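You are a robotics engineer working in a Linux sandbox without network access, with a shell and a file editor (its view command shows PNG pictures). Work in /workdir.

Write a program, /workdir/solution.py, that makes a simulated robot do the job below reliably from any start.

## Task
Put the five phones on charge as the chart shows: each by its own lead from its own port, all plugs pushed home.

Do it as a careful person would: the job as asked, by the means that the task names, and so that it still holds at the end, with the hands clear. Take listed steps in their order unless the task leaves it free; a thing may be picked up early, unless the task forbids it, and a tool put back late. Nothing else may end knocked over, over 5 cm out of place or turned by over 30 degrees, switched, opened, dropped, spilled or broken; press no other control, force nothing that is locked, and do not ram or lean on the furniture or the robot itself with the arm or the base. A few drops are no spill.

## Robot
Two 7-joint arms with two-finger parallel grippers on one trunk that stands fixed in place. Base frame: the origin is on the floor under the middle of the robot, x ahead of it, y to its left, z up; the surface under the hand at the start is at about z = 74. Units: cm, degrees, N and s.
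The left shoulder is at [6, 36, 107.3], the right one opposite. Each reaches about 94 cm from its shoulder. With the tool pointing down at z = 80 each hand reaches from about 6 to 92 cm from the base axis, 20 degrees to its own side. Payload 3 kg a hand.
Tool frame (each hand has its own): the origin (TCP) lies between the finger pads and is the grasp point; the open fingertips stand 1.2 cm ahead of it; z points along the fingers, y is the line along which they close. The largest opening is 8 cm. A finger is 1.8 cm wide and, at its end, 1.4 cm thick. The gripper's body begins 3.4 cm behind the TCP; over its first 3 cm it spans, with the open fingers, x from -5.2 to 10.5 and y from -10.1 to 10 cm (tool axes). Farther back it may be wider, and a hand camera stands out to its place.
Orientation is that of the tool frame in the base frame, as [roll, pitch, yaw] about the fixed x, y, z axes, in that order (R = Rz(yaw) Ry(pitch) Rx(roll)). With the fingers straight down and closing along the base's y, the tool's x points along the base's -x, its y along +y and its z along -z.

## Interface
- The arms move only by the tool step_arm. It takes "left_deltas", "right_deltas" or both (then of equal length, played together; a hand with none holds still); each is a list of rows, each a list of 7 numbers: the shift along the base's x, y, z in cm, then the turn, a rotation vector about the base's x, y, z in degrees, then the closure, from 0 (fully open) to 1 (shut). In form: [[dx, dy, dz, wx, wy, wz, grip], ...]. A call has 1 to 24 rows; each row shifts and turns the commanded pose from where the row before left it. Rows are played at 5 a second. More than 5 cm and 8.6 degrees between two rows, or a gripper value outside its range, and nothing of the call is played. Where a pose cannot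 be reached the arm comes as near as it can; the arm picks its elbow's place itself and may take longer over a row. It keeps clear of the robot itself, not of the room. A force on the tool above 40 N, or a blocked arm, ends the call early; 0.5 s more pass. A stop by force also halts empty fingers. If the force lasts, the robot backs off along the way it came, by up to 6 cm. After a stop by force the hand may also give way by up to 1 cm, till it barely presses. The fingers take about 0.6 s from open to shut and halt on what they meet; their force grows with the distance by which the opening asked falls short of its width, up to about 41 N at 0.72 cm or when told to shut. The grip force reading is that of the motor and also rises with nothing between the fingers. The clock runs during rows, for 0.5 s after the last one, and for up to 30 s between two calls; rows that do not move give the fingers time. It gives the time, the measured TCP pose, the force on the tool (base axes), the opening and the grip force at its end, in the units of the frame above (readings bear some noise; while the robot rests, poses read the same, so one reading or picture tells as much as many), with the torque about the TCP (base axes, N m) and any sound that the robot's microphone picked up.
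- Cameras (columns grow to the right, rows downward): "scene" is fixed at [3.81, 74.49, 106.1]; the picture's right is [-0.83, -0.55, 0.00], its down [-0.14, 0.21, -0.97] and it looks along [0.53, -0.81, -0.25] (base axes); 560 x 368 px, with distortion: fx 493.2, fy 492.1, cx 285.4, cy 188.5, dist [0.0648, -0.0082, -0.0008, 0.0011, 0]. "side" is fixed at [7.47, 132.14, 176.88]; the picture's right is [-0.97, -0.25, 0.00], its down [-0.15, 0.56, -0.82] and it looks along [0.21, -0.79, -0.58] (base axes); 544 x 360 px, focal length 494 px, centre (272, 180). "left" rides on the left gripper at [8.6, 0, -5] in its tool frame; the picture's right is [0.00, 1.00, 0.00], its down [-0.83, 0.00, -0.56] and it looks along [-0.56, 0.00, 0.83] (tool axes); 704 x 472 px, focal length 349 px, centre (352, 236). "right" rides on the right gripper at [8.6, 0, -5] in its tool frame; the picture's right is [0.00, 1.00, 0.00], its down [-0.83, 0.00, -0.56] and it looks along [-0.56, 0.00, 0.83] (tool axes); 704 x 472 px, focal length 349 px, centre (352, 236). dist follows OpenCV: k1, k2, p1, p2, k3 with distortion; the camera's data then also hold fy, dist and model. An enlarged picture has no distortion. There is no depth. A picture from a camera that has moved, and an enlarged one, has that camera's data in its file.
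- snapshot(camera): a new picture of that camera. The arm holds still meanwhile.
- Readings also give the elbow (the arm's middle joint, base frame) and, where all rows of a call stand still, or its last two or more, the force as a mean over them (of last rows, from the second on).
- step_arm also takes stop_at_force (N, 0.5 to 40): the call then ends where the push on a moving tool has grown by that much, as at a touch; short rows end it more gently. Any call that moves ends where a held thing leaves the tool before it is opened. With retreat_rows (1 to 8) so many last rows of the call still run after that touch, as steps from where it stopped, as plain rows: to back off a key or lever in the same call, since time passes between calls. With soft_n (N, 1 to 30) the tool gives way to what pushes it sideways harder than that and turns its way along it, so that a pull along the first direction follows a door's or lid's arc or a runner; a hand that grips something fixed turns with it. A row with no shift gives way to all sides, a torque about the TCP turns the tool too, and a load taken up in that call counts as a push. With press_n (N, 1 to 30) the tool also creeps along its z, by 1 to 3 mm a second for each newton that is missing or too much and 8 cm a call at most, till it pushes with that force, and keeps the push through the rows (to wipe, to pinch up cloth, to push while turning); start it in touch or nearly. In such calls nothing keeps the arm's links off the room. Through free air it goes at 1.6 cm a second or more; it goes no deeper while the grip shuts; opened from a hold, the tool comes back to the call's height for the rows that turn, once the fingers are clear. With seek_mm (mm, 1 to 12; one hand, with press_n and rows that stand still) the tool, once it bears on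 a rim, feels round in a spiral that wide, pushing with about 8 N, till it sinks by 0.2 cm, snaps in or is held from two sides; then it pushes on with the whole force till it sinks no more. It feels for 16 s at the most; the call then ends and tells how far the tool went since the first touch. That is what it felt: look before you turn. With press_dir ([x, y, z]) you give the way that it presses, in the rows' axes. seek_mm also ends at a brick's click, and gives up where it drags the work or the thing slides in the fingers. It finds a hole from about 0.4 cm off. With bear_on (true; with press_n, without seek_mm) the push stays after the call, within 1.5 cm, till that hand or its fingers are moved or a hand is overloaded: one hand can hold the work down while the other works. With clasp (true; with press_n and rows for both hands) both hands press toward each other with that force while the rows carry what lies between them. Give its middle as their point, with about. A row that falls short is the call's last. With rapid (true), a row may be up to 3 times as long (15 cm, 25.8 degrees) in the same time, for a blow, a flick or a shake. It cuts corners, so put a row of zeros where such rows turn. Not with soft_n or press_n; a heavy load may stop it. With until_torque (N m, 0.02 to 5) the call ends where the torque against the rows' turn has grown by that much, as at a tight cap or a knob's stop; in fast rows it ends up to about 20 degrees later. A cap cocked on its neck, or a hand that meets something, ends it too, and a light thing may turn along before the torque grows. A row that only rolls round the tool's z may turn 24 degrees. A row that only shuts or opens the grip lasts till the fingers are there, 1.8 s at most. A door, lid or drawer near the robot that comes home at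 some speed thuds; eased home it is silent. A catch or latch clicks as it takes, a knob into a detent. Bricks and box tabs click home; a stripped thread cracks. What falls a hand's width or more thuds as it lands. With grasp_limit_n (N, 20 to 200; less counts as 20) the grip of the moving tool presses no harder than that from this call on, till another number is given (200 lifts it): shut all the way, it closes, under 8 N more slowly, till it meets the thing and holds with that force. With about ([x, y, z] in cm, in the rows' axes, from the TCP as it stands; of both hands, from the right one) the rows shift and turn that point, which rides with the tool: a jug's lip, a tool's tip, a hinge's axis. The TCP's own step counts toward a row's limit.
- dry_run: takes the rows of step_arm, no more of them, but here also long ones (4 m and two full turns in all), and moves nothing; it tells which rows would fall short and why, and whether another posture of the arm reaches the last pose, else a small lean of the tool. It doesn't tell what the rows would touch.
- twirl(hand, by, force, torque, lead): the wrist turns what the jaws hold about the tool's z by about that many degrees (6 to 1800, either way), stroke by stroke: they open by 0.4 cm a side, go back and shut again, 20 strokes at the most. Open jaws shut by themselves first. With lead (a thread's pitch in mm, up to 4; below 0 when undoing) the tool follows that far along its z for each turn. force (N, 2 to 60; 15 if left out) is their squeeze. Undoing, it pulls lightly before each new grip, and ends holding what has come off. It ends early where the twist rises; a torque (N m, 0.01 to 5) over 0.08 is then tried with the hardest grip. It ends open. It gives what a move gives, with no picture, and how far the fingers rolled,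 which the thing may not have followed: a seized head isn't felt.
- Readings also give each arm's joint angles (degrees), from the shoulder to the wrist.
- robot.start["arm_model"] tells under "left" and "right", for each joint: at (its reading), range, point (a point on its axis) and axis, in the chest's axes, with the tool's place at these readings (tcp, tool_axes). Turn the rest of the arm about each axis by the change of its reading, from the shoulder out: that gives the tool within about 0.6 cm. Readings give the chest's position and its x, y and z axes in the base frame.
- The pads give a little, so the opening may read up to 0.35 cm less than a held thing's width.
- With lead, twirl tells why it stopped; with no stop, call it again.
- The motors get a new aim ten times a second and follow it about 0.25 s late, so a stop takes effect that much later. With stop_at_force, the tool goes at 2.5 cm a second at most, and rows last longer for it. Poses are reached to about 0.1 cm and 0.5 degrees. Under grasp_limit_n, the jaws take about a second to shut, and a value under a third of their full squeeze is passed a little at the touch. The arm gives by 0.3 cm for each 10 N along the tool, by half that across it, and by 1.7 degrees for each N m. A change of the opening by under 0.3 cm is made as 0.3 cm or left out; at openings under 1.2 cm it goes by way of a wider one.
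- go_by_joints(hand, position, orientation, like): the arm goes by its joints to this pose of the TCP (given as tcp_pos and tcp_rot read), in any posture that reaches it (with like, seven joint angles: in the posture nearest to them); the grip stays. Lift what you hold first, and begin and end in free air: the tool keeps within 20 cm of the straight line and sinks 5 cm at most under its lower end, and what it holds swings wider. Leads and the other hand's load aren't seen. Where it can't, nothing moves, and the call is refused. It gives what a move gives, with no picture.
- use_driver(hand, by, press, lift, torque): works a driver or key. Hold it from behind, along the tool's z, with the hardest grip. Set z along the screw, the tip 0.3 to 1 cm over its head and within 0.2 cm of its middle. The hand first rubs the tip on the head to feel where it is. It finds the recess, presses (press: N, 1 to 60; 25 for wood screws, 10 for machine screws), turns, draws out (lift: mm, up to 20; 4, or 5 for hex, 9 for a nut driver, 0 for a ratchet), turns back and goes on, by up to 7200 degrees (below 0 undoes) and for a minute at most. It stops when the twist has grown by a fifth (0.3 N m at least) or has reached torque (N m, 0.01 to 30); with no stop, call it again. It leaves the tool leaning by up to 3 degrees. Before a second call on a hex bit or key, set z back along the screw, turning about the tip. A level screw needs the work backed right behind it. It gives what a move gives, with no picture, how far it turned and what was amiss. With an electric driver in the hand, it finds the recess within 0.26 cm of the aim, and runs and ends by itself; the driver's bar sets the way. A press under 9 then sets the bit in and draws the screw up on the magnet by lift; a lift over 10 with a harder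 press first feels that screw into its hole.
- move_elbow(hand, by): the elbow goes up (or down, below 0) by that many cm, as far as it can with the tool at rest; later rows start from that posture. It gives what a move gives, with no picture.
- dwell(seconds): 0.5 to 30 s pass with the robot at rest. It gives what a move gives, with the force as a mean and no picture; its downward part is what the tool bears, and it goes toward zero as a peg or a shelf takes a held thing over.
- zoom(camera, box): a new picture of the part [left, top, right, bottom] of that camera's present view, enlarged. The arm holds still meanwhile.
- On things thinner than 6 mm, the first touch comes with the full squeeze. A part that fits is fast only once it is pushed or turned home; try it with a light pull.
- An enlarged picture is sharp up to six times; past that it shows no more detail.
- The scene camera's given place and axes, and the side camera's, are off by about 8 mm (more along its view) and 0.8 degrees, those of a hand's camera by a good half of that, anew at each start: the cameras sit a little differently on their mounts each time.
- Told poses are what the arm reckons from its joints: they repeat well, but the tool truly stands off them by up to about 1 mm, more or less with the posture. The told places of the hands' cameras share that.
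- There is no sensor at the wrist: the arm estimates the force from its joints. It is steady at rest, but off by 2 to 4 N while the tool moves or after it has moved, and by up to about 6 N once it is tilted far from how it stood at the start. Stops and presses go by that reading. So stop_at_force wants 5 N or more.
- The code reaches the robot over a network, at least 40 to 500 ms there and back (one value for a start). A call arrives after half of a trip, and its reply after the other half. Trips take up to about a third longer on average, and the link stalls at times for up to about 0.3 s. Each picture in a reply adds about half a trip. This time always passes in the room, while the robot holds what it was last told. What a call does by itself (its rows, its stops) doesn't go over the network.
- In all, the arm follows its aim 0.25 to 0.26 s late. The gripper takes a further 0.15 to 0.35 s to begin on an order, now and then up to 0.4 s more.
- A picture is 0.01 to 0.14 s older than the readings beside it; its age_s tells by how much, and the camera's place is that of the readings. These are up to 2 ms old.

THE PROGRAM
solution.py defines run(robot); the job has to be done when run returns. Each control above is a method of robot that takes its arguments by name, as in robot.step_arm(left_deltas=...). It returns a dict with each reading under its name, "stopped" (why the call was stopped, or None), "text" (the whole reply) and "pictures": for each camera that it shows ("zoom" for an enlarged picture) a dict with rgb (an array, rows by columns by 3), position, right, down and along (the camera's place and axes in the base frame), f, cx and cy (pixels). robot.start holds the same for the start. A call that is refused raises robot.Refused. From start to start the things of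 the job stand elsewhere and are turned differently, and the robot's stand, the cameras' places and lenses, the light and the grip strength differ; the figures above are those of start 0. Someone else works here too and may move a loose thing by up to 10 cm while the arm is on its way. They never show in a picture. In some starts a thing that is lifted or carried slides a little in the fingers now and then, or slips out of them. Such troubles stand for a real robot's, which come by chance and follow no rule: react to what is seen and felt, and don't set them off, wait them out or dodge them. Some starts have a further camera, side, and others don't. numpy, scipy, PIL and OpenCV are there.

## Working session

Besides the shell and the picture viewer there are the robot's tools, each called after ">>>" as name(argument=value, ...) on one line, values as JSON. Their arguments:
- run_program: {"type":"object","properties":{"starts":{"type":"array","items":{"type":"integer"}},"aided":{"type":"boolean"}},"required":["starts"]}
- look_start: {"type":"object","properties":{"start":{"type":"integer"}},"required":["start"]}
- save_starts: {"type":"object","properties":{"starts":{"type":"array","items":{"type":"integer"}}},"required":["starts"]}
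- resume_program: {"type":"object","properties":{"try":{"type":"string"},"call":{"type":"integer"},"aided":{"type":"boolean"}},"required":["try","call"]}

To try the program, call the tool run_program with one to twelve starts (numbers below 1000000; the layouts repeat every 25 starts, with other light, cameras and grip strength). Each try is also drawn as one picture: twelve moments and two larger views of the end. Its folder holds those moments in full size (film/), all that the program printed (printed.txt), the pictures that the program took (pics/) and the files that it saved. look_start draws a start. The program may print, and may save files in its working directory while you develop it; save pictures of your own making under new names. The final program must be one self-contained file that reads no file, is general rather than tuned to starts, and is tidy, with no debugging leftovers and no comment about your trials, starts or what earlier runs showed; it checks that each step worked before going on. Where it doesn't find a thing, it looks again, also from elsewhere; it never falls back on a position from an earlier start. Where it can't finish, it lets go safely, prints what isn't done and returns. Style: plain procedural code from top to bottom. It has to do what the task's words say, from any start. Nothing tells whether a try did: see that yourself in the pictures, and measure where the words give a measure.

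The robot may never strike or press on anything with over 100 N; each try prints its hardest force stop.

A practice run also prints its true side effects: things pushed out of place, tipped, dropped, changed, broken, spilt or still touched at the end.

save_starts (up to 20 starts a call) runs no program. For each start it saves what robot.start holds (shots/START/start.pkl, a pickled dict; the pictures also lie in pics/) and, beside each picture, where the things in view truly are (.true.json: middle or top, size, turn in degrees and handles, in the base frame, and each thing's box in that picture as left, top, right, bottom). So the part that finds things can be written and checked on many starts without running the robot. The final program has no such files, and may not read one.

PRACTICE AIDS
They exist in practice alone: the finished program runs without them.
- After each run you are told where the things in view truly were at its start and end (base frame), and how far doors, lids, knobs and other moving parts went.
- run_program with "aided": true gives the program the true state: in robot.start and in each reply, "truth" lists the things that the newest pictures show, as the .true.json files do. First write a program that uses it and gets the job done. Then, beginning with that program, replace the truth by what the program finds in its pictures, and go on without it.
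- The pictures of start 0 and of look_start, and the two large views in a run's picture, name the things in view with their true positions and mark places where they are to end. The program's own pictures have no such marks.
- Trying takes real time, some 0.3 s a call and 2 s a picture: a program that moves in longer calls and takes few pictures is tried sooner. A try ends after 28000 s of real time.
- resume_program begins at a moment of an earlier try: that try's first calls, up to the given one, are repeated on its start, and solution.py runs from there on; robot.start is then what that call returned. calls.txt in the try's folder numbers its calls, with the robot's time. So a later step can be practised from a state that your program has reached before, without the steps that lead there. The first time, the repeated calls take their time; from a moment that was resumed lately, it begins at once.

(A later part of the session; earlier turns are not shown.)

```bash
cd /workdir; grep -v "lower" runs/049_start13418/log.txt | cut -c1-130; python3 zp.py runs/049_start13418 4
```

```text
[665 1184] overview seated 9 o(-8,-31,-14,1.0) | oO1.5
[665 1184] VARIANT (0.2, 4, 18, 0, 0)
[673 1201]    width 0.7
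[675 1202]    fit [ 0.32  0.13 -0.57  0.5  45.  ] [(([ 0.06,  0.24, -0.58]), 0)]
[681 1216]   rolled 0.06 [-4.3, -4.5, 15.9]
[685 1220]    width 1.17
[686 1220]    fit [-0.09 -0.   -0.71 -0.5   0.  ] [(([-0.19,  0.09, -0.82]), 0)]
[687 1220]       STOPPED stopped in row 3 (right hand): the force on the tool passed its limit at 40 N (the reading ['run', '_go']
[689 1227] VARIANT (0.15, 4, 14, 0, 0)
[698 1239]    width 0.7
[700 1240]    fit [ 0.29  0.12 -0.47 -0.5  45.  ] [(([ 0.01,  0.29, -0.54]), 0)]
[707 1254]       STOPPED stopped in row 6 (right hand): the force on the tool passed its limit at 40 N (the reading ['roll_v', 'sh
[707 1256]   rolled 0.04 [-1.8, 0.4, 1.1]
[711 1259]    width 1.2
[712 1259]    fit [-0.13 -0.   -0.69 -0.5   0.  ] [(([-0.17,  0.14, -0.8 ]), 0)]
[715 1266] VARIANT (0.25, 4, 22, 0, 0)
[724 1278]    width 0.7
[726 1280]    fit [ 0.39  0.14 -0.5   1.   45.  ] [(([ 0.05,  0.35, -0.52]), 0)]
[730 1286]       STOPPED stopped in row 6 (right hand): the force on the tool passed its limit at 40 N (the reading ['roll_v', 'sh
[733 1293]       STOPPED stopped in row 8 (right hand): the force on the tool passed its limit at 40 N (the reading ['roll_v', 'sh
[733 1296]   rolled 0.06 [-2.2, -1.5, 1.0]
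[737 1299]    width 1.2
[738 1299]    fit [-0.07 -0.   -0.7  -0.5   0.  ] [(([-0.16,  0.08, -0.82]), 0)]
[741 1306] VARIANT (0.2, 4, 18, 0, 0)
[750 1318]    width 0.7
[752 1319]    fit [ 0.27  0.15 -0.58  0.5  45.  ] [(([-0.05,  0.33, -0.57]), 0)]
[758 1333]   rolled 0.03 [-5.7, -10.1, 16.3]
[762 1337]    width 1.2
[763 1337]    fit [-0.07 -0.   -0.71 -0.5   0.  ] [(([-0.15,  0.08, -0.8 ]), 0)]
[764 1337]       STOPPED stopped in row 4 (right hand): the force on the tool passed its limit at 40 N (the reading ['run', '_go']
[766 1344] VARIANT (0.15, 4, 18, 0, 0)
[775 1356]    width 0.7
[777 1358]    fit [ 0.18  0.14 -0.56  0.5  65.  ] [(([-0.05,  0.17, -0.56]), 0)]
[781 1364]       STOPPED stopped in row 6 (right hand): the force on the tool passed its limit at 40 N (the reading ['roll_v', 'sh
[783 1371]   rolled 0.05 [-7.2, -8.9, 15.4]
[787 1375]    width 1.17
[788 1375]    fit [-0.14 -0.   -0.7  -0.5   0.  ] [(([-0.16,  0.07, -0.81]), 0)]
[791 1383] VARIANT (0.2, 4, 24, 0, 0)
[800 1394]    width 0.73
[802 1396]    fit [  0.27  -0.17  -0.65   2.   -40.  ] [(([-0.1 , -0.32, -0.61]), 0)]
[808 1410]   rolled 0.05 [-8.6, 9.3, 24.2]
[811 1410]       STOPPED stopped in row 1 (right hand): the force on the tool passed its limit at 40 N (the reading ['roll_v', 'sh
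[812 1414]    width 1.2
[813 1414]    fit [-0.08 -0.   -0.72 -0.5   0.  ] [(([-0.15,  0.13, -0.82]), 0)]
[816 1421] VARIANT (0.2, 4, 18, 0, 0)
[825 1433]    width 0.7
[827 1434]    fit [ 0.16  0.09 -0.59  1.5  65.  ] [(([-0.17,  0.18, -0.53]), 0)]
[833 1448]   rolled 0.06 [-5.2, -9.6, 16.7]
[837 1452]    width 1.17
[838 1452]    fit [-0.19 -0.   -0.71 -0.5   0.  ] [(([-0.32,  0.09, -0.81]), 0)]
[839 1452]       STOPPED stopped in row 3 (right hand): the force on the tool passed its limit at 40 N (the reading ['run', '_go']
[841 1459] VARIANT (0.15, 4, 14, 0, 0)
[850 1471]    width 0.7
[852 1472]    fit [ 0.38  0.15 -0.62  1.   65.  ] [(([-0.03,  0.23, -0.51]), 0)]
[858 1486]   rolled 0.05 [-4.1, -9.7, 12.1]
[862 1490]    width 1.2
[863 1490]    fit [-0.08 -0.   -0.68 -0.5   0.  ] [(([-0.08,  0.09, -0.83]), 0)]
[864 1490]       STOPPED stopped in row 4 (right hand): the force on the tool passed its limit at 40 N (the reading ['run', '_go']
[866 1497] VARIANT (0.25, 4, 22, 0, 0)
[875 1510]    width 0.7
[877 1511]    fit [ 0.29  0.05 -0.62  1.   65.  ] [(([ 0.01,  0.15, -0.58]), 0)]
[881 1517]       STOPPED stopped in row 6 (right hand): the force on the tool passed its limit at 40 N (the reading ['roll_v', 'sh
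[883 1524]   rolled 0.04 [-4.9, -9.1, 20.8]
[887 1528]    width 1.2
[888 1528]    fit [-0.02 -0.   -0.67 -1.    0.  ] [(([-0.05,  0.03, -0.83]), 0)]
[889 1528]       STOPPED stopped in row 3 (right hand): the force on the tool passed its limit at 40 N (the reading ['run', '_go']
```

View /workdir/view/a.png

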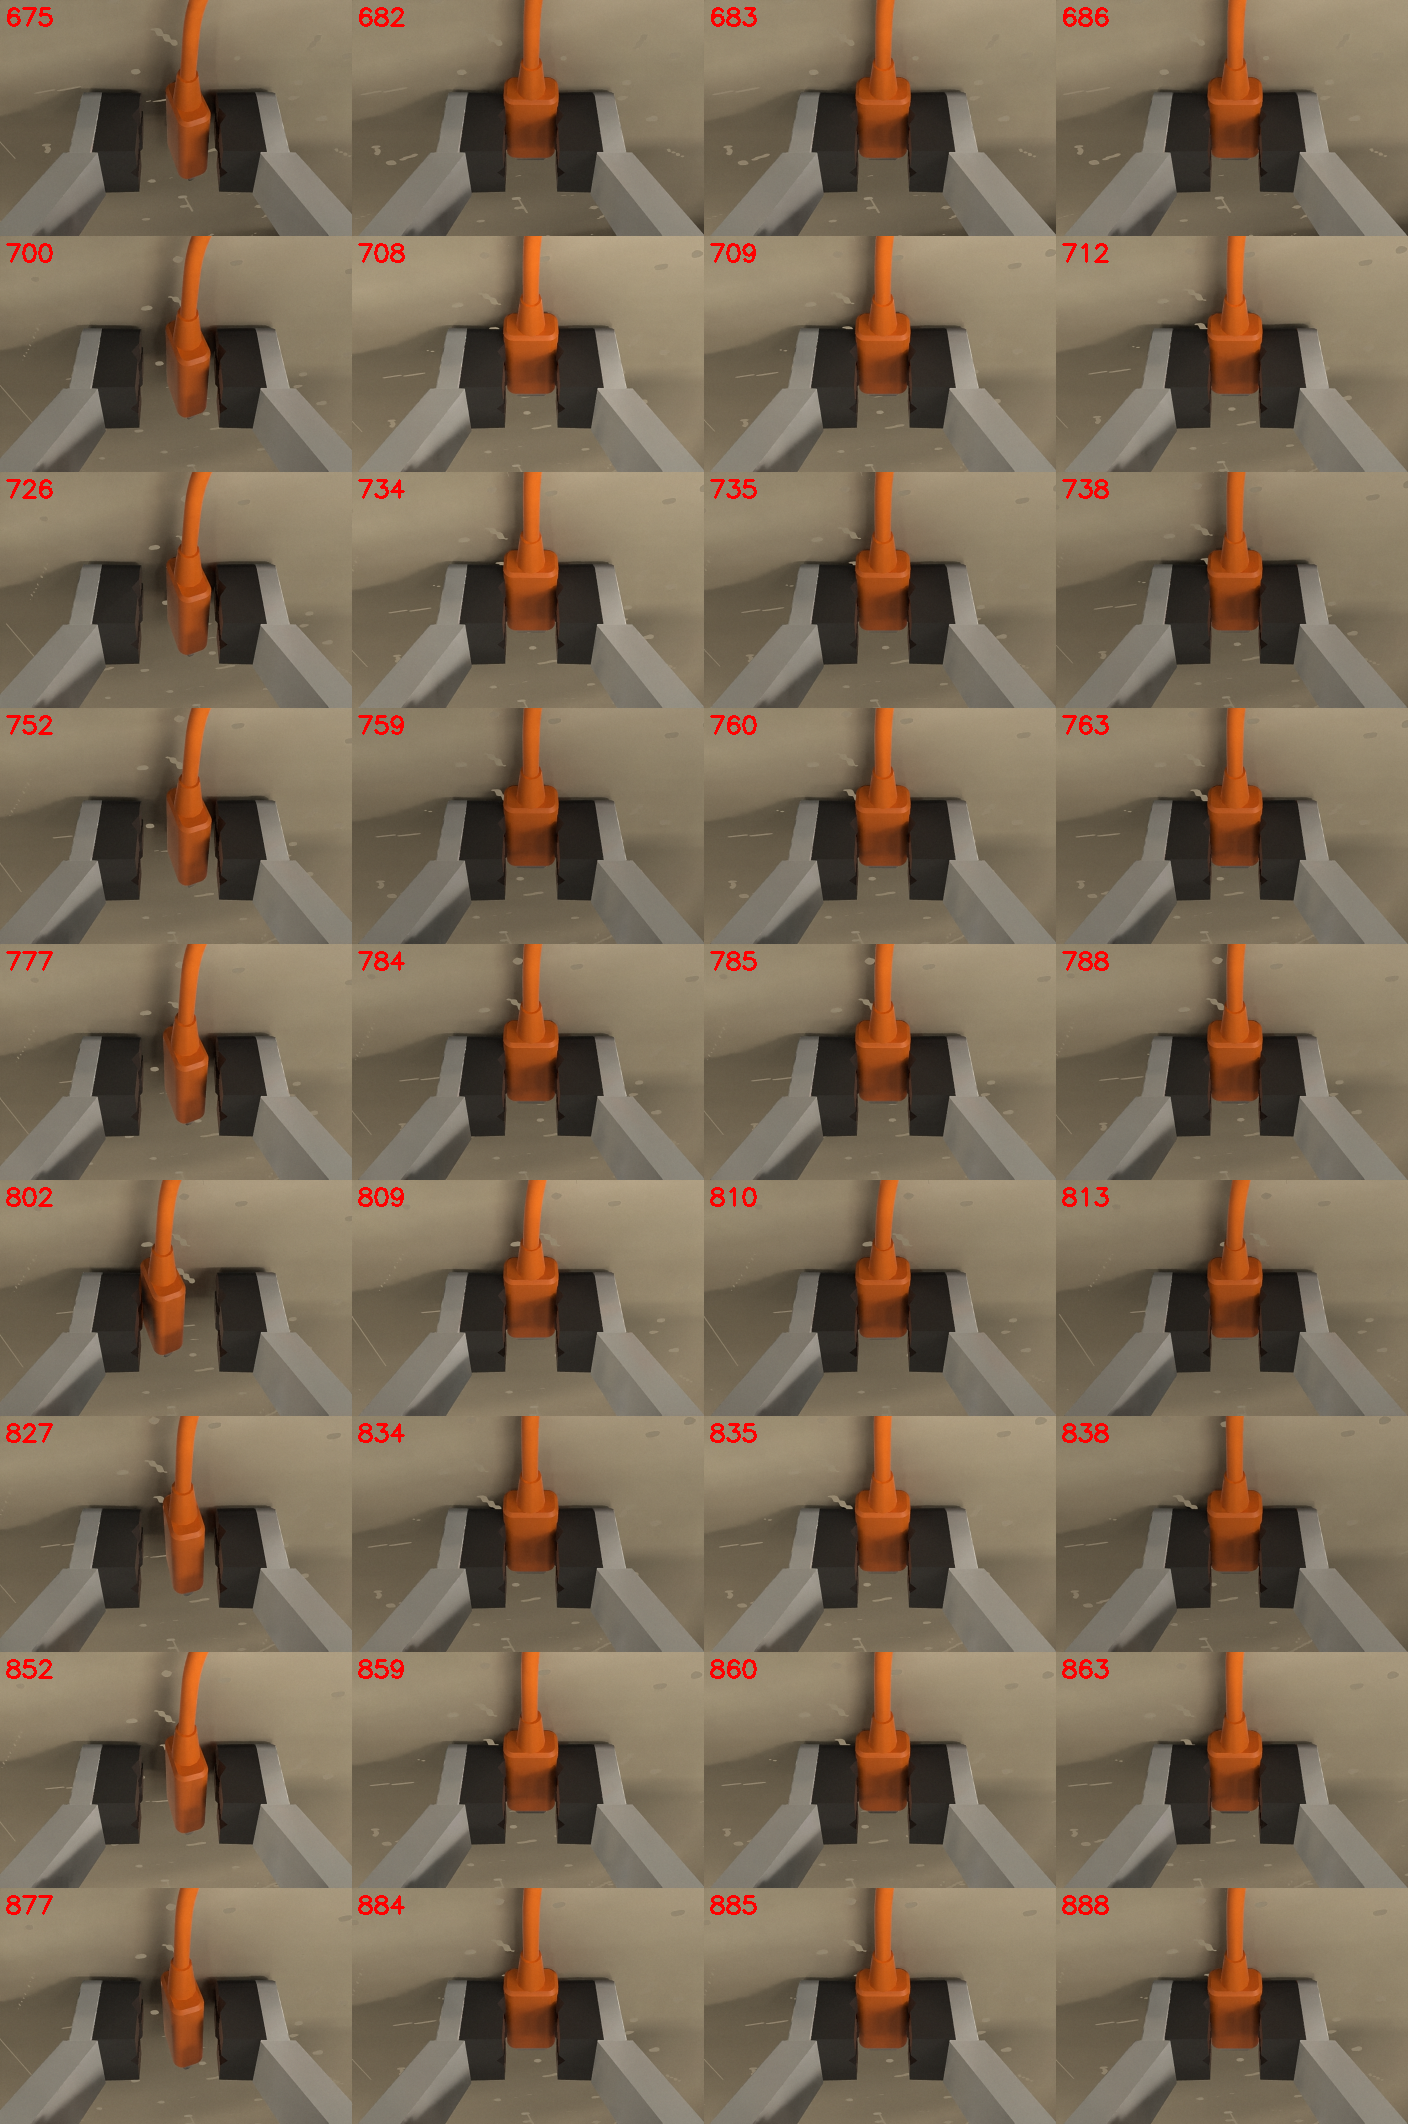

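```bash
cd /workdir && cat > e49.py <<'EOF'
from ed import sub, subfn
subfn('src/f_handle.py','roll_flat','''
def roll_flat(job, hand, end, hold):
    """Rolls a plug that stands on edge over under one fingertip, the way it leans, till both fingers wedge down its
    sides and so press it level; then grips it."""
    width = PLUGS[end[1]]["width"]
    middle = raised(pose_at(hold.pose[:3] - 0.25 * heading(hold.pose[3]), hold.pose[3]), TABLE + TIP)
    side = np.r_[heading(middle[3] + 90), 0, 0, 0]
    if min(clearance(job, middle + sign * 1.6 * side, width) for sign in (-1, 1)) < 0.15:
        return
    set_opening(job, hand, width + 0.6)
    pic = picture(job, hand, HELD_BOX)
    side *= np.sign(fit_held_plug(pic, pic, end[1], rolls=(-60, -40, 40, 60))[5]) * (1 if job.tries[end] % 3 else -1)
    over = raised(middle, middle[2] + width + 0.7)
    move(job, hand, over, over - ((width - WEDGE) / 2 + 0.55) * side)
    set_opening(job, hand, width - WEDGE)
    shift(job, hand, -1.4 * UP, 0.15, stop_at_force=5)
    for _ in range(4):
        if hand_pose(job, hand)[2] > middle[2] + 0.3:
            shift(job, hand, 0.7 * side[:3], 0.1, press_n=15)
    play(job, {hand: [still_row(job, hand)] * 6}, press_n=5)
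    set_opening(job, hand, 0.0)
''')
sub('src/f_handle.py','set_opening(job, hand, PLUGS[kind]["width"] - 0.18)','set_opening(job, hand, PLUGS[kind]["width"] - WEDGE)')
sub('src/a_head.py','GRIP_BACK = 0.2\n','GRIP_BACK, WEDGE = 0.2, 0.18\n')
EOF
python3 e49.py; cat > gd.py <<'EOF'
from cl import *
import inspect
src=open('src/g_run.py').read(); a=src.index('def seat_gap'); b=src.index('def look_at_seats')
exec(src[a:b].replace('    return float(','    globals().update(L=dict(locals()))\n    return float('))
ims=[]
for f in sys.argv[1:]:
    pic,socket,kind,t=pickle.load(open(f,'rb'))
    g=seat_gap(pic,socket,kind); print(f,round(g,2),'face',L['along'][L['face']].round(2),'shoulder',L['shoulder'],np.round(L['runs'][::12],2))
    im=np.clip(np.exp(L['top'])-12,0,255).astype(np.uint8); im[L['face']]=(255,0,255); im[L['inside']]=(0,255,0)
    e=np.zeros((len(im),60,3),np.uint8)
    for i,v in enumerate(L['edges']): e[i,:int(v/L['edges'].max()*59)]=255
    ims.append(np.hstack([im[:,::2],np.repeat(L['alike'][:,::2,None],3,2).astype(np.uint8)*255,e]))
Image.fromarray(np.hstack(ims)).save('view/a.png')
EOF
python3 gd.py runs/046_start13401/g{508,512,579,645,641}.pkl runs/045_start12215/g386.pkl
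```

```text
runs/046_start13401/g508.pkl 0.51 face 0.17 shoulder 0.9892 [0.   0.   0.   0.   0.   0.   0.   0.06 0.09 0.09 0.78 1.04 2.66 2.66 0.94 0.1  0.08 0.03]
runs/046_start13401/g512.pkl 0.5 face 0.22 shoulder 0.9803999999999999 [0.   0.   0.   0.   0.   0.   0.   0.   0.07 0.08 0.09 0.89 2.71 2.71 1.01 0.49 0.09 0.07]
runs/046_start13401/g579.pkl 0.48 face 0.15 shoulder 0.9645999999999999 [0.   0.   0.   0.   0.   0.   0.   0.   0.08 0.08 0.23 0.94 1.39 2.64 2.64 0.5  0.08 0.05]
runs/046_start13401/g645.pkl 0.49 face 0.24 shoulder 0.9652 [0.   0.   0.   0.   0.   0.   0.   0.   0.06 0.09 0.09 0.51 2.73 2.73 1.51 0.77 0.09 0.07]
runs/046_start13401/g641.pkl -0.01 face 0.55 shoulder 0.47000000000000003 [0.   0.   0.   0.   0.   0.   0.   0.   0.46 0.47 0.5  1.32 1.61 3.04 3.04 1.03 0.46 0.45]
runs/045_start12215/g386.pkl 0.51 face -0.25 shoulder 0.9878 [0.   0.   0.   0.   0.   0.   0.1  0.1  0.3  2.24 2.24 1.68 0.96 0.13 0.1  0.06 0.   0.  ]
```

View /workdir/view/a.png

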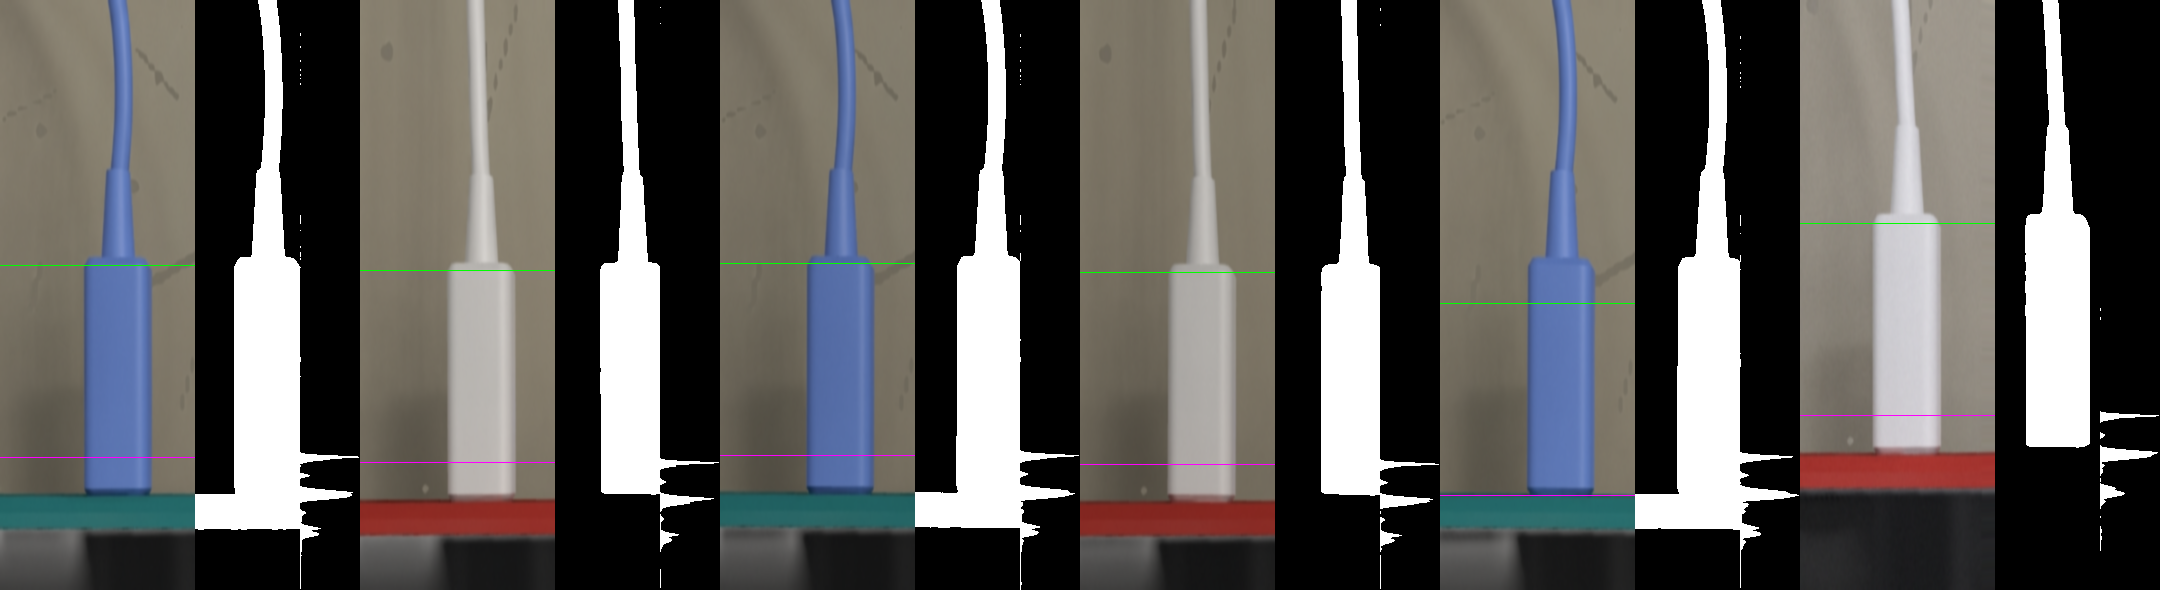

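```bash
cd /workdir && python3 - <<'EOF'
from ed import sub
sub('src/g_run.py','edges += 2 * np.interp(along + PLUGS[kind]["border"], along, edges)','edges = np.sqrt(edges) * np.interp(along + PLUGS[kind]["border"], along, edges)')
EOF
sed -i "s#runs/04\[3-6\]\*/g#runs/0[34]*/g#; s/if not old or abs(g-old\[0\])>0.02 or g>0.1:/if abs(g)>0.13 or (old and abs(g-old[0])>0.04):/" gall.py; python3 gall.py
```

```text
runs/038_start8317/g012.pkl [0.525] 0.0 [('orange oval plug', 50.2, -91.0, 90)]
runs/038_start8317/g016.pkl [0.55] 0.045 [('green oval plug', 50.2, -91.0, 90)]
runs/038_start8317/g028.pkl [0.18] 0.17 [('orange flat plug', 50.2, -97.0, 91)]
runs/038_start8317/g040.pkl [-0.28] 0.01 [('blue flat plug', 50.3, -90.0, 90)]
runs/038_start8317/g079.pkl [0.5] -0.019 [('orange oval plug', 50.2, -90.0, 90)]
runs/038_start8317/g083.pkl [0.525] 0.01 [('green oval plug', 50.2, -90.0, 90)]
runs/038_start8317/g107.pkl [-0.29] 0.0 [('blue flat plug', 50.3, -90.0, 90)]
runs/038_start8317/g137.pkl [0.525] 0.0 [('orange oval plug', 50.2, -90.0, 90)]
runs/038_start8317/g141.pkl [0.52] 0.015 [('green oval plug', 50.2, -90.0, 90)]
runs/038_start8317/g186.pkl [0.51] 0.0 [('orange oval plug', 50.2, -91.0, 90)]
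runs/038_start8317/g190.pkl [0.52] 0.001 [('green oval plug', 50.2, -90.0, 90)]
runs/038_start8317/g214.pkl [-0.28] 0.01 [('blue flat plug', 50.3, -90.0, 90)]
runs/038_start8317/g222.pkl [0.1] 0.03 [('white oval plug', 50.2, -90.0, 91)]
runs/038_start8317/g235.pkl [0.505] 0.0 [('orange oval plug', 50.2, -91.0, 90)]
runs/038_start8317/g239.pkl [0.525] 0.0 [('green oval plug', 50.2, -90.0, 90)]
runs/038_start8317/g263.pkl [-0.29] 0.01 [('blue flat plug', 50.3, -90.0, 90)]
runs/038_start8317/g271.pkl [-0.34] 0.03 [('white oval plug', 50.2, -90.0, 91)]
runs/039_start7400/g012.pkl [0.53] 0.01 [('orange oval plug', 55.2, -90.0, 91)]
runs/039_start7400/g016.pkl [0.555] 0.0 [('green oval plug', 55.2, -90.0, 90)]
runs/039_start7400/g040.pkl [-0.12] 0.176 [('blue flat plug', 55.1, -87.0, 90)]
runs/039_start7400/g070.pkl [0.545] 0.02 [('orange oval plug', 55.2, -90.0, 90)]
runs/039_start7400/g074.pkl [0.55] 0.01 [('green oval plug', 55.2, -90.0, 90)]
runs/039_start7400/g098.pkl [-0.1] 0.17 [('blue flat plug', 55.1, -87.0, 90)]
runs/039_start7400/g128.pkl [0.54] 0.01 [('orange oval plug', 55.2, -90.0, 90)]
runs/039_start7400/g132.pkl [0.575] 0.01 [('green oval plug', 55.2, -90.0, 90)]
runs/039_start7400/g156.pkl [-0.11] 0.166 [('blue flat plug', 55.1, -87.0, 90)]
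runs/040_start8600/g505.pkl [0.16] 0.16 [('white flat plug', 55.2, -88.0, 89)]
runs/040_start8600/g546.pkl [-0.02] 0.02 [('pink oval plug', 55.2, 90.0, 94)]
runs/040_start8915/g335.pkl [-0.01] 0.37 [('orange oval plug', 50.2, 90.0, 90)]
runs/040_start9418/g340.pkl [0.14] 0.14 [('blue flat plug', 70.2, -86.0, 89)]
runs/045_start12215/g382.pkl [2.21] -0.01 [('blue oval plug', 50.2, -90.0, 90)]
runs/045_start12215/g386.pkl [2.14] -0.01 [('white oval plug', 50.2, -90.0, 90)]
runs/045_start12215/g453.pkl [2.21] 0.0 [('blue oval plug', 50.2, -90.0, 92)]
runs/045_start12215/g457.pkl [2.16] 0.01 [('white oval plug', 50.2, -90.0, 91)]
runs/045_start12215/g515.pkl [2.22] 0.0 [('blue oval plug', 50.2, -90.0, 92)]
runs/045_start12215/g519.pkl [1.718] 0.0 [('white oval plug', 50.2, -90.0, 91)]
runs/045_start12317/g373.pkl [0.17] 0.17 [('white flat plug', 50.2, -84.0, 89)]
runs/045_start12710/g688.pkl [0.14] 0.14 [('blue flat plug', 60.2, -84.0, 90)]
runs/045_start12818/g524.pkl [1.71] -0.01 [('green flat plug', 70.3, -90.0, 90)]
runs/045_start13221/g340.pkl [-0.01] 0.36 [('orange oval plug', 70.2, -90.0, 90)]
runs/045_start13315/g413.pkl [0.19] 0.19 [('white flat plug', 50.2, -99.0, 90)]
runs/046_start12421/g352.pkl [0.17] 0.17 [('white oval plug', 69.9, -90.0, 90)]
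runs/046_start12421/g369.pkl [-0.03] 0.01 [('orange oval plug', 70.2, -91.0, 91)]
runs/046_start13401/g488.pkl [0.435] -0.02 [('green flat plug', 55.3, -90.0, 90)]
runs/046_start13401/g504.pkl [-0.06] 0.04 [('blue flat plug', 55.3, -90.0, 90)]
runs/046_start13401/g508.pkl [0.509] -0.04 [('blue oval plug', 55.2, 90.0, 90)]
runs/046_start13401/g512.pkl [0.5] -0.03 [('white oval plug', 55.2, -90.0, 90)]
runs/046_start13401/g579.pkl [0.485] -0.01 [('blue oval plug', 55.2, 90.0, 91)]
runs/046_start13401/g583.pkl [0.47] -0.04 [('white oval plug', 55.2, -90.0, 91)]
runs/046_start13401/g621.pkl [-0.07] -0.03 [('green flat plug', 55.3, -90.0, 91)]
runs/046_start13401/g641.pkl [0.491] -0.01 [('blue oval plug', 55.2, 90.0, 91)]
runs/046_start13401/g645.pkl [0.485] -0.04 [('white oval plug', 55.2, -90.0, 91)]
runs/046_start13418/g735.pkl [0.17] 0.17 [('green flat plug', 70.2, -94.0, 91)]
runs/046_start13418/g739.pkl [0.22] 0.22 [('orange flat plug', 70.1, -87.0, 90)]
685
```

```bash
cd /workdir && python3 - <<'EOF'
from ed import sub
sub('src/g_run.py','''    edges = np.linalg.norm(np.gradient(beside, axis=0), axis=1)
    edges = np.sqrt(edges) * np.interp(along + PLUGS[kind]["border"], along, edges)
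    face = np.argmax(edges * (np.abs(along) < 0.9))
''','''    outer, inner = (np.linalg.norm(np.gradient(part, axis=0), axis=1) for part in (top.mean(1), beside))
    face = np.argmax(np.sqrt(outer) * np.interp(along + PLUGS[kind]["border"], along, inner) * (np.abs(along) < 0.9))
''')
sub('src/g_run.py','''    the edges beside the plug: its own, and in a phone that of the screen, a border's width behind it."""''','''    its own edge and, in a phone, by that of the screen, a border's width behind it."""''')
EOF
sed -i "s/if abs(g)>0.13 or (old and abs(g-old\[0\])>0.04):/if abs(g)>0.13 or (old and abs(g-old[0])>0.04 and abs(old[0])<0.25):/" gall.py; python3 gall.py
```

```text
runs/038_start8317/g028.pkl [0.18] 0.17 [('orange flat plug', 50.2, -97.0, 91)]
runs/038_start8317/g222.pkl [0.1] 0.02 [('white oval plug', 50.2, -90.0, 91)]
runs/039_start7400/g040.pkl [-0.12] 0.176 [('blue flat plug', 55.1, -87.0, 90)]
runs/039_start7400/g098.pkl [-0.1] 0.17 [('blue flat plug', 55.1, -87.0, 90)]
runs/039_start7400/g156.pkl [-0.11] 0.166 [('blue flat plug', 55.1, -87.0, 90)]
runs/040_start8600/g505.pkl [0.16] 0.16 [('white flat plug', 55.2, -88.0, 89)]
runs/040_start9418/g340.pkl [0.14] 0.15 [('blue flat plug', 70.2, -86.0, 89)]
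runs/040_start9511/g305.pkl [0.04] -0.02 [('orange flat plug', 65.3, -90.0, 90)]
runs/040_start9607/g446.pkl [0.08] 0.24 [('blue flat plug', 65.2, -87.0, 89)]
runs/040_start9607/g483.pkl [-0.06] 0.0 [('green flat plug', 65.3, -90.0, 90)]
runs/040_start9607/g552.pkl [-0.09] 0.09 [('blue flat plug', 65.3, -90.0, 90)]
runs/040_start9716/g421.pkl [-0.01] 0.08 [('white flat plug', 60.3, -90.0, 90)]
runs/043_start11921/g389.pkl [-0.08] 0.1 [('green flat plug', 70.3, -90.0, 90)]
runs/045_start12215/g441.pkl [-0.03] 0.04 [('white flat plug', 50.3, -90.0, 90)]
runs/045_start12317/g373.pkl [0.17] 0.17 [('white flat plug', 50.2, -84.0, 89)]
runs/045_start12317/g448.pkl [-0.04] 0.08 [('pink flat plug', 50.3, -90.0, 91)]
runs/045_start12317/g452.pkl [-0.04] 0.07 [('blue flat plug', 50.3, -90.0, 91)]
runs/045_start12601/g333.pkl [-0.01] 0.08 [('green flat plug', 55.3, -90.0, 90)]
runs/045_start12601/g337.pkl [-0.04] 0.09 [('orange flat plug', 55.3, -90.0, 90)]
runs/045_start12601/g341.pkl [-0.04] 0.1 [('white flat plug', 55.3, -90.0, 90)]
runs/045_start12601/g345.pkl [-0.04] 0.11 [('pink flat plug', 55.3, -90.0, 91)]
runs/045_start12601/g452.pkl [-0.05] 0.0 [('orange flat plug', 55.3, -90.0, 90)]
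runs/045_start12601/g460.pkl [-0.05] 0.12 [('pink flat plug', 55.3, -90.0, 91)]
runs/045_start12601/g558.pkl [-0.04] 0.08 [('orange flat plug', 55.3, -90.0, 90)]
runs/045_start12601/g562.pkl [-0.06] 0.09 [('white flat plug', 55.3, -90.0, 91)]
runs/045_start12601/g566.pkl [-0.04] 0.12 [('pink flat plug', 55.3, -90.0, 91)]
runs/045_start12710/g688.pkl [0.14] 0.14 [('blue flat plug', 60.2, -84.0, 90)]
runs/045_start12818/g532.pkl [-0.06] 0.09 [('white flat plug', 70.3, 90.0, 90)]
runs/045_start12818/g607.pkl [-0.07] 0.08 [('pink flat plug', 70.3, -90.0, 91)]
runs/045_start12818/g656.pkl [-0.07] 0.08 [('white flat plug', 70.3, 90.0, 90)]
runs/045_start12818/g660.pkl [-0.06] 0.07 [('pink flat plug', 70.3, -90.0, 91)]
runs/045_start12818/g664.pkl [-0.06] 0.08 [('blue flat plug', 70.3, -90.0, 90)]
runs/045_start13000/g394.pkl [-0.06] 0.09 [('pink flat plug', 55.3, -90.0, 90)]
runs/045_start13221/g368.pkl [-0.03] 0.08 [('blue flat plug', 70.3, -90.0, 90)]
runs/045_start13315/g413.pkl [0.19] 0.19 [('white flat plug', 50.2, -99.0, 90)]
runs/046_start12421/g352.pkl [0.17] 0.17 [('white oval plug', 69.9, -90.0, 90)]
runs/046_start12421/g393.pkl [-0.03] 0.07 [('pink flat plug', 70.3, -90.0, 90)]
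runs/046_start13401/g504.pkl [-0.06] 0.04 [('blue flat plug', 55.3, -90.0, 90)]
runs/046_start13401/g621.pkl [-0.07] -0.03 [('green flat plug', 55.3, -90.0, 91)]
runs/046_start13417/g432.pkl [-0.05] 0.09 [('pink flat plug', 50.3, -90.0, 90)]
runs/046_start13417/g485.pkl [-0.05] 0.09 [('pink flat plug', 50.3, -90.0, 90)]
runs/046_start13417/g489.pkl [-0.04] 0.09 [('blue flat plug', 50.3, -90.0, 91)]
runs/046_start13418/g735.pkl [0.17] 0.17 [('green flat plug', 70.2, -94.0, 91)]
runs/046_start13418/g739.pkl [0.22] 0.22 [('orange flat plug', 70.1, -87.0, 90)]
runs/046_start13418/g863.pkl [0.0] 0.04 [('pink flat plug', 70.3, -90.0, 91)]
685
```

```bash
cd /workdir && python3 - <<'EOF'
from ed import sub
sub('src/g_run.py','''    face = np.argmax(np.sqrt(outer) * np.interp(along + PLUGS[kind]["border"], along, inner) * (np.abs(along) < 0.9))
''','''    edges = np.sqrt(outer) * np.interp(along + PLUGS[kind]["border"], along, inner) * (np.abs(along) < 0.9)
    face = np.argmax((edges > 0.6 * edges.max()) & (edges >= np.roll(edges, -1)))
''')
EOF
cat > gall.py <<'EOF'
from cl import *
R=[]
for f in sorted(glob.glob('runs/0[34]*/g[0-9]*.pkl')):
    pic,socket,kind,t=pickle.load(open(f,'rb'))
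    g=seat_gap(pic,socket,kind)
    t=[x for x in t if kind in x[0]]
    short=((round(t[0][1]/5)*5+(0.3 if kind=='flat' else 0.2))-t[0][1]) if t else np.nan
    R.append((kind,round(short,1),g))
    if (short<0.05 and not -0.1<g<0.075) or (short>0.05 and kind=='flat'): print(f,round(g,3),t)
for k in('flat','oval'):
    for s in(0,0.1,0.2,0.3,0.4):
        v=np.array([g for kk,ss,g in R if kk==k and abs(ss-s)<0.01])
        if len(v): print(k,s,len(v),np.percentile(v,[0,5,50,95,100]))
EOF
python3 gall.py
```

```text
runs/038_start8317/g028.pkl 0.17 [('orange flat plug', 50.2, -97.0, 91)]
runs/039_start7400/g040.pkl 0.176 [('blue flat plug', 55.1, -87.0, 90)]
runs/039_start7400/g098.pkl 0.17 [('blue flat plug', 55.1, -87.0, 90)]
runs/039_start7400/g156.pkl 0.166 [('blue flat plug', 55.1, -87.0, 90)]
runs/040_start8600/g505.pkl 0.16 [('white flat plug', 55.2, -88.0, 89)]
runs/040_start8701/g364.pkl 0.07 [('blue flat plug', 55.2, -90.0, 90)]
runs/040_start9223/g362.pkl 0.1 [('orange flat plug', 50.2, -91.0, 90)]
runs/040_start9418/g340.pkl 0.15 [('blue flat plug', 70.2, -86.0, 89)]
runs/040_start9511/g309.pkl 0.13 [('white flat plug', 65.2, -89.0, 90)]
runs/040_start9607/g446.pkl 0.08 [('blue flat plug', 65.2, -87.0, 89)]
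runs/040_start9607/g499.pkl 0.08 [('blue flat plug', 65.3, -90.0, 89)]
runs/045_start12215/g366.pkl 0.08 [('orange flat plug', 50.2, -92.0, 90)]
runs/045_start12317/g373.pkl 0.17 [('white flat plug', 50.2, -84.0, 89)]
runs/045_start12317/g381.pkl 0.08 [('blue flat plug', 50.3, -90.0, 90)]
runs/045_start12710/g688.pkl 0.14 [('blue flat plug', 60.2, -84.0, 90)]
runs/045_start12924/g412.pkl 0.11 [('white flat plug', 50.2, -90.0, 90)]
runs/045_start13000/g398.pkl 0.1 [('blue flat plug', 55.3, -90.0, 90)]
runs/045_start13000/g451.pkl 0.1 [('blue flat plug', 55.3, -90.0, 91)]
runs/045_start13000/g513.pkl 0.1 [('blue flat plug', 55.3, -90.0, 91)]
runs/045_start13315/g405.pkl 0.11 [('green flat plug', 50.2, -95.0, 91)]
runs/045_start13315/g413.pkl 0.19 [('white flat plug', 50.2, -99.0, 90)]
runs/046_start13417/g362.pkl 0.046 [('orange flat plug', 50.2, -92.0, 91)]
runs/046_start13417/g366.pkl 0.09 [('white flat plug', 50.2, -86.0, 90)]
runs/046_start13417/g374.pkl 0.09 [('blue flat plug', 50.3, -90.0, 89)]
runs/046_start13417/g424.pkl 0.05 [('orange flat plug', 50.2, -90.0, 91)]
runs/046_start13417/g477.pkl 0.04 [('orange flat plug', 50.2, -90.0, 91)]
runs/046_start13418/g735.pkl 0.17 [('green flat plug', 70.2, -94.0, 91)]
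runs/046_start13418/g739.pkl 0.22 [('orange flat plug', 70.1, -87.0, 90)]
flat 0 323 [-0.09 -0.06 -0.01  0.02  0.1 ]
flat 0.1 18 [0.04 0.04 0.11 0.17 0.19]
flat 0.2 4 [0.17 0.17 0.17 0.21 0.22]
oval 0 328 [-0.06 -0.04  0.    0.03  0.05]
oval 0.1 2 [0.03 0.03 0.03 0.04 0.04]
oval 0.2 1 [0.09 0.09 0.09 0.09 0.09]
oval 0.3 6 [0.01 0.01 0.04 0.14 0.17]
oval 0.4 3 [0.01 0.01 0.04 0.04 0.04]
```

```bash
cd /workdir && ls && wc -l src/*.py && cat build.py && ls runs | tail -15
```

```text
ah.py
an1.py
an10.py
an10.txt
an11.py
an2.py
an3.py
an4.py
an5.py
an6.py
an7.py
an8.py
an9.py
base.py
build.py
chk.py
cl.py
dev.py
ds1.pkl
ds1.py
e1.py
e2.py
e43.py
e46.py
e47.py
e48.py
e49.py
ed.py
exp1.py
exp10.py
exp2.py
exp3.py
exp4.py
exp5.py
exp6.py
exp7.py
exp8.py
exp9.py
fp.py
gall.py
gd.pkl
gd.py
geo.py
gt.py
gv.py
gx.py
gy.py
hg.pkl
hg.py
ih0.py
ih1.py
ih2.py
ih3.py
lay.py
log.txt
miss.pkl
miss.py
mont.py
ms.py
ov.py
ov0.py
pics
pk.py
runs
sb.py
seats.py
shots
solution.py
solution_final_v031.py
solution_final_v041.py
spy.py
src
src_v018
src_v020
src_v024
src_v027
src_v028
src_v031
src_v041
src_v045
st.py
st1.py
st2.py
start0
sumry.py
t1.py
t10.py
t10.txt
t12.py
t2.py
t3.py
t4.py
t7.py
t8.py
t9.py
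tr.py
tv.py
view
zp.py
  140 src/a_head.py
  117 src/b_motion.py
  170 src/c_fixed.py
  135 src/d_leads.py
   73 src/d_plug_in_hand.py
  147 src/e_survey.py
  524 src/f_handle.py
  190 src/g_run.py
 1496 total
import sys,glob,ast,builtins
src=''.join(open(f).read() for f in sorted(glob.glob('/workdir/src/*.py')))
mode=sys.argv[1] if len(sys.argv)>1 else 'dev'
if mode!='final':
    src+=open('/workdir/dev.py').read()
    if mode=='resume':
        D,n=sys.argv[2],int(sys.argv[3]); src+=f"RESUME=({n},{open(f'{D}/s{n:03d}.pkl','rb').read()!r})\n"
    else: src+='RESUME=None\n'
    if sys.argv[-1].startswith('exp'): src+=open(sys.argv[-1]).read()
open('/workdir/solution.py','w').write(src)
import symtable
g={}; exec(compile(src.replace("open('log.txt','w')","None"),'s','exec'),g)
def walk(t):
    for s in t.get_symbols():
        if s.is_global() and s.is_referenced() and s.get_name() not in g and not hasattr(builtins,s.get_name()): print('undefined',s.get_name(),'in',t.get_name())
    for c in t.get_children(): walk(c)
walk(symtable.symtable(src,'s','exec')); print(len(src.split('\n')),'lines')
045_start13000
045_start13107
045_start13221
045_start13315
046_start12215
046_start12421
046_start12503
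046_start12710
046_start13400
046_start13401
046_start13417
046_start13418
047_start13418
048_start13418
049_start13418
```

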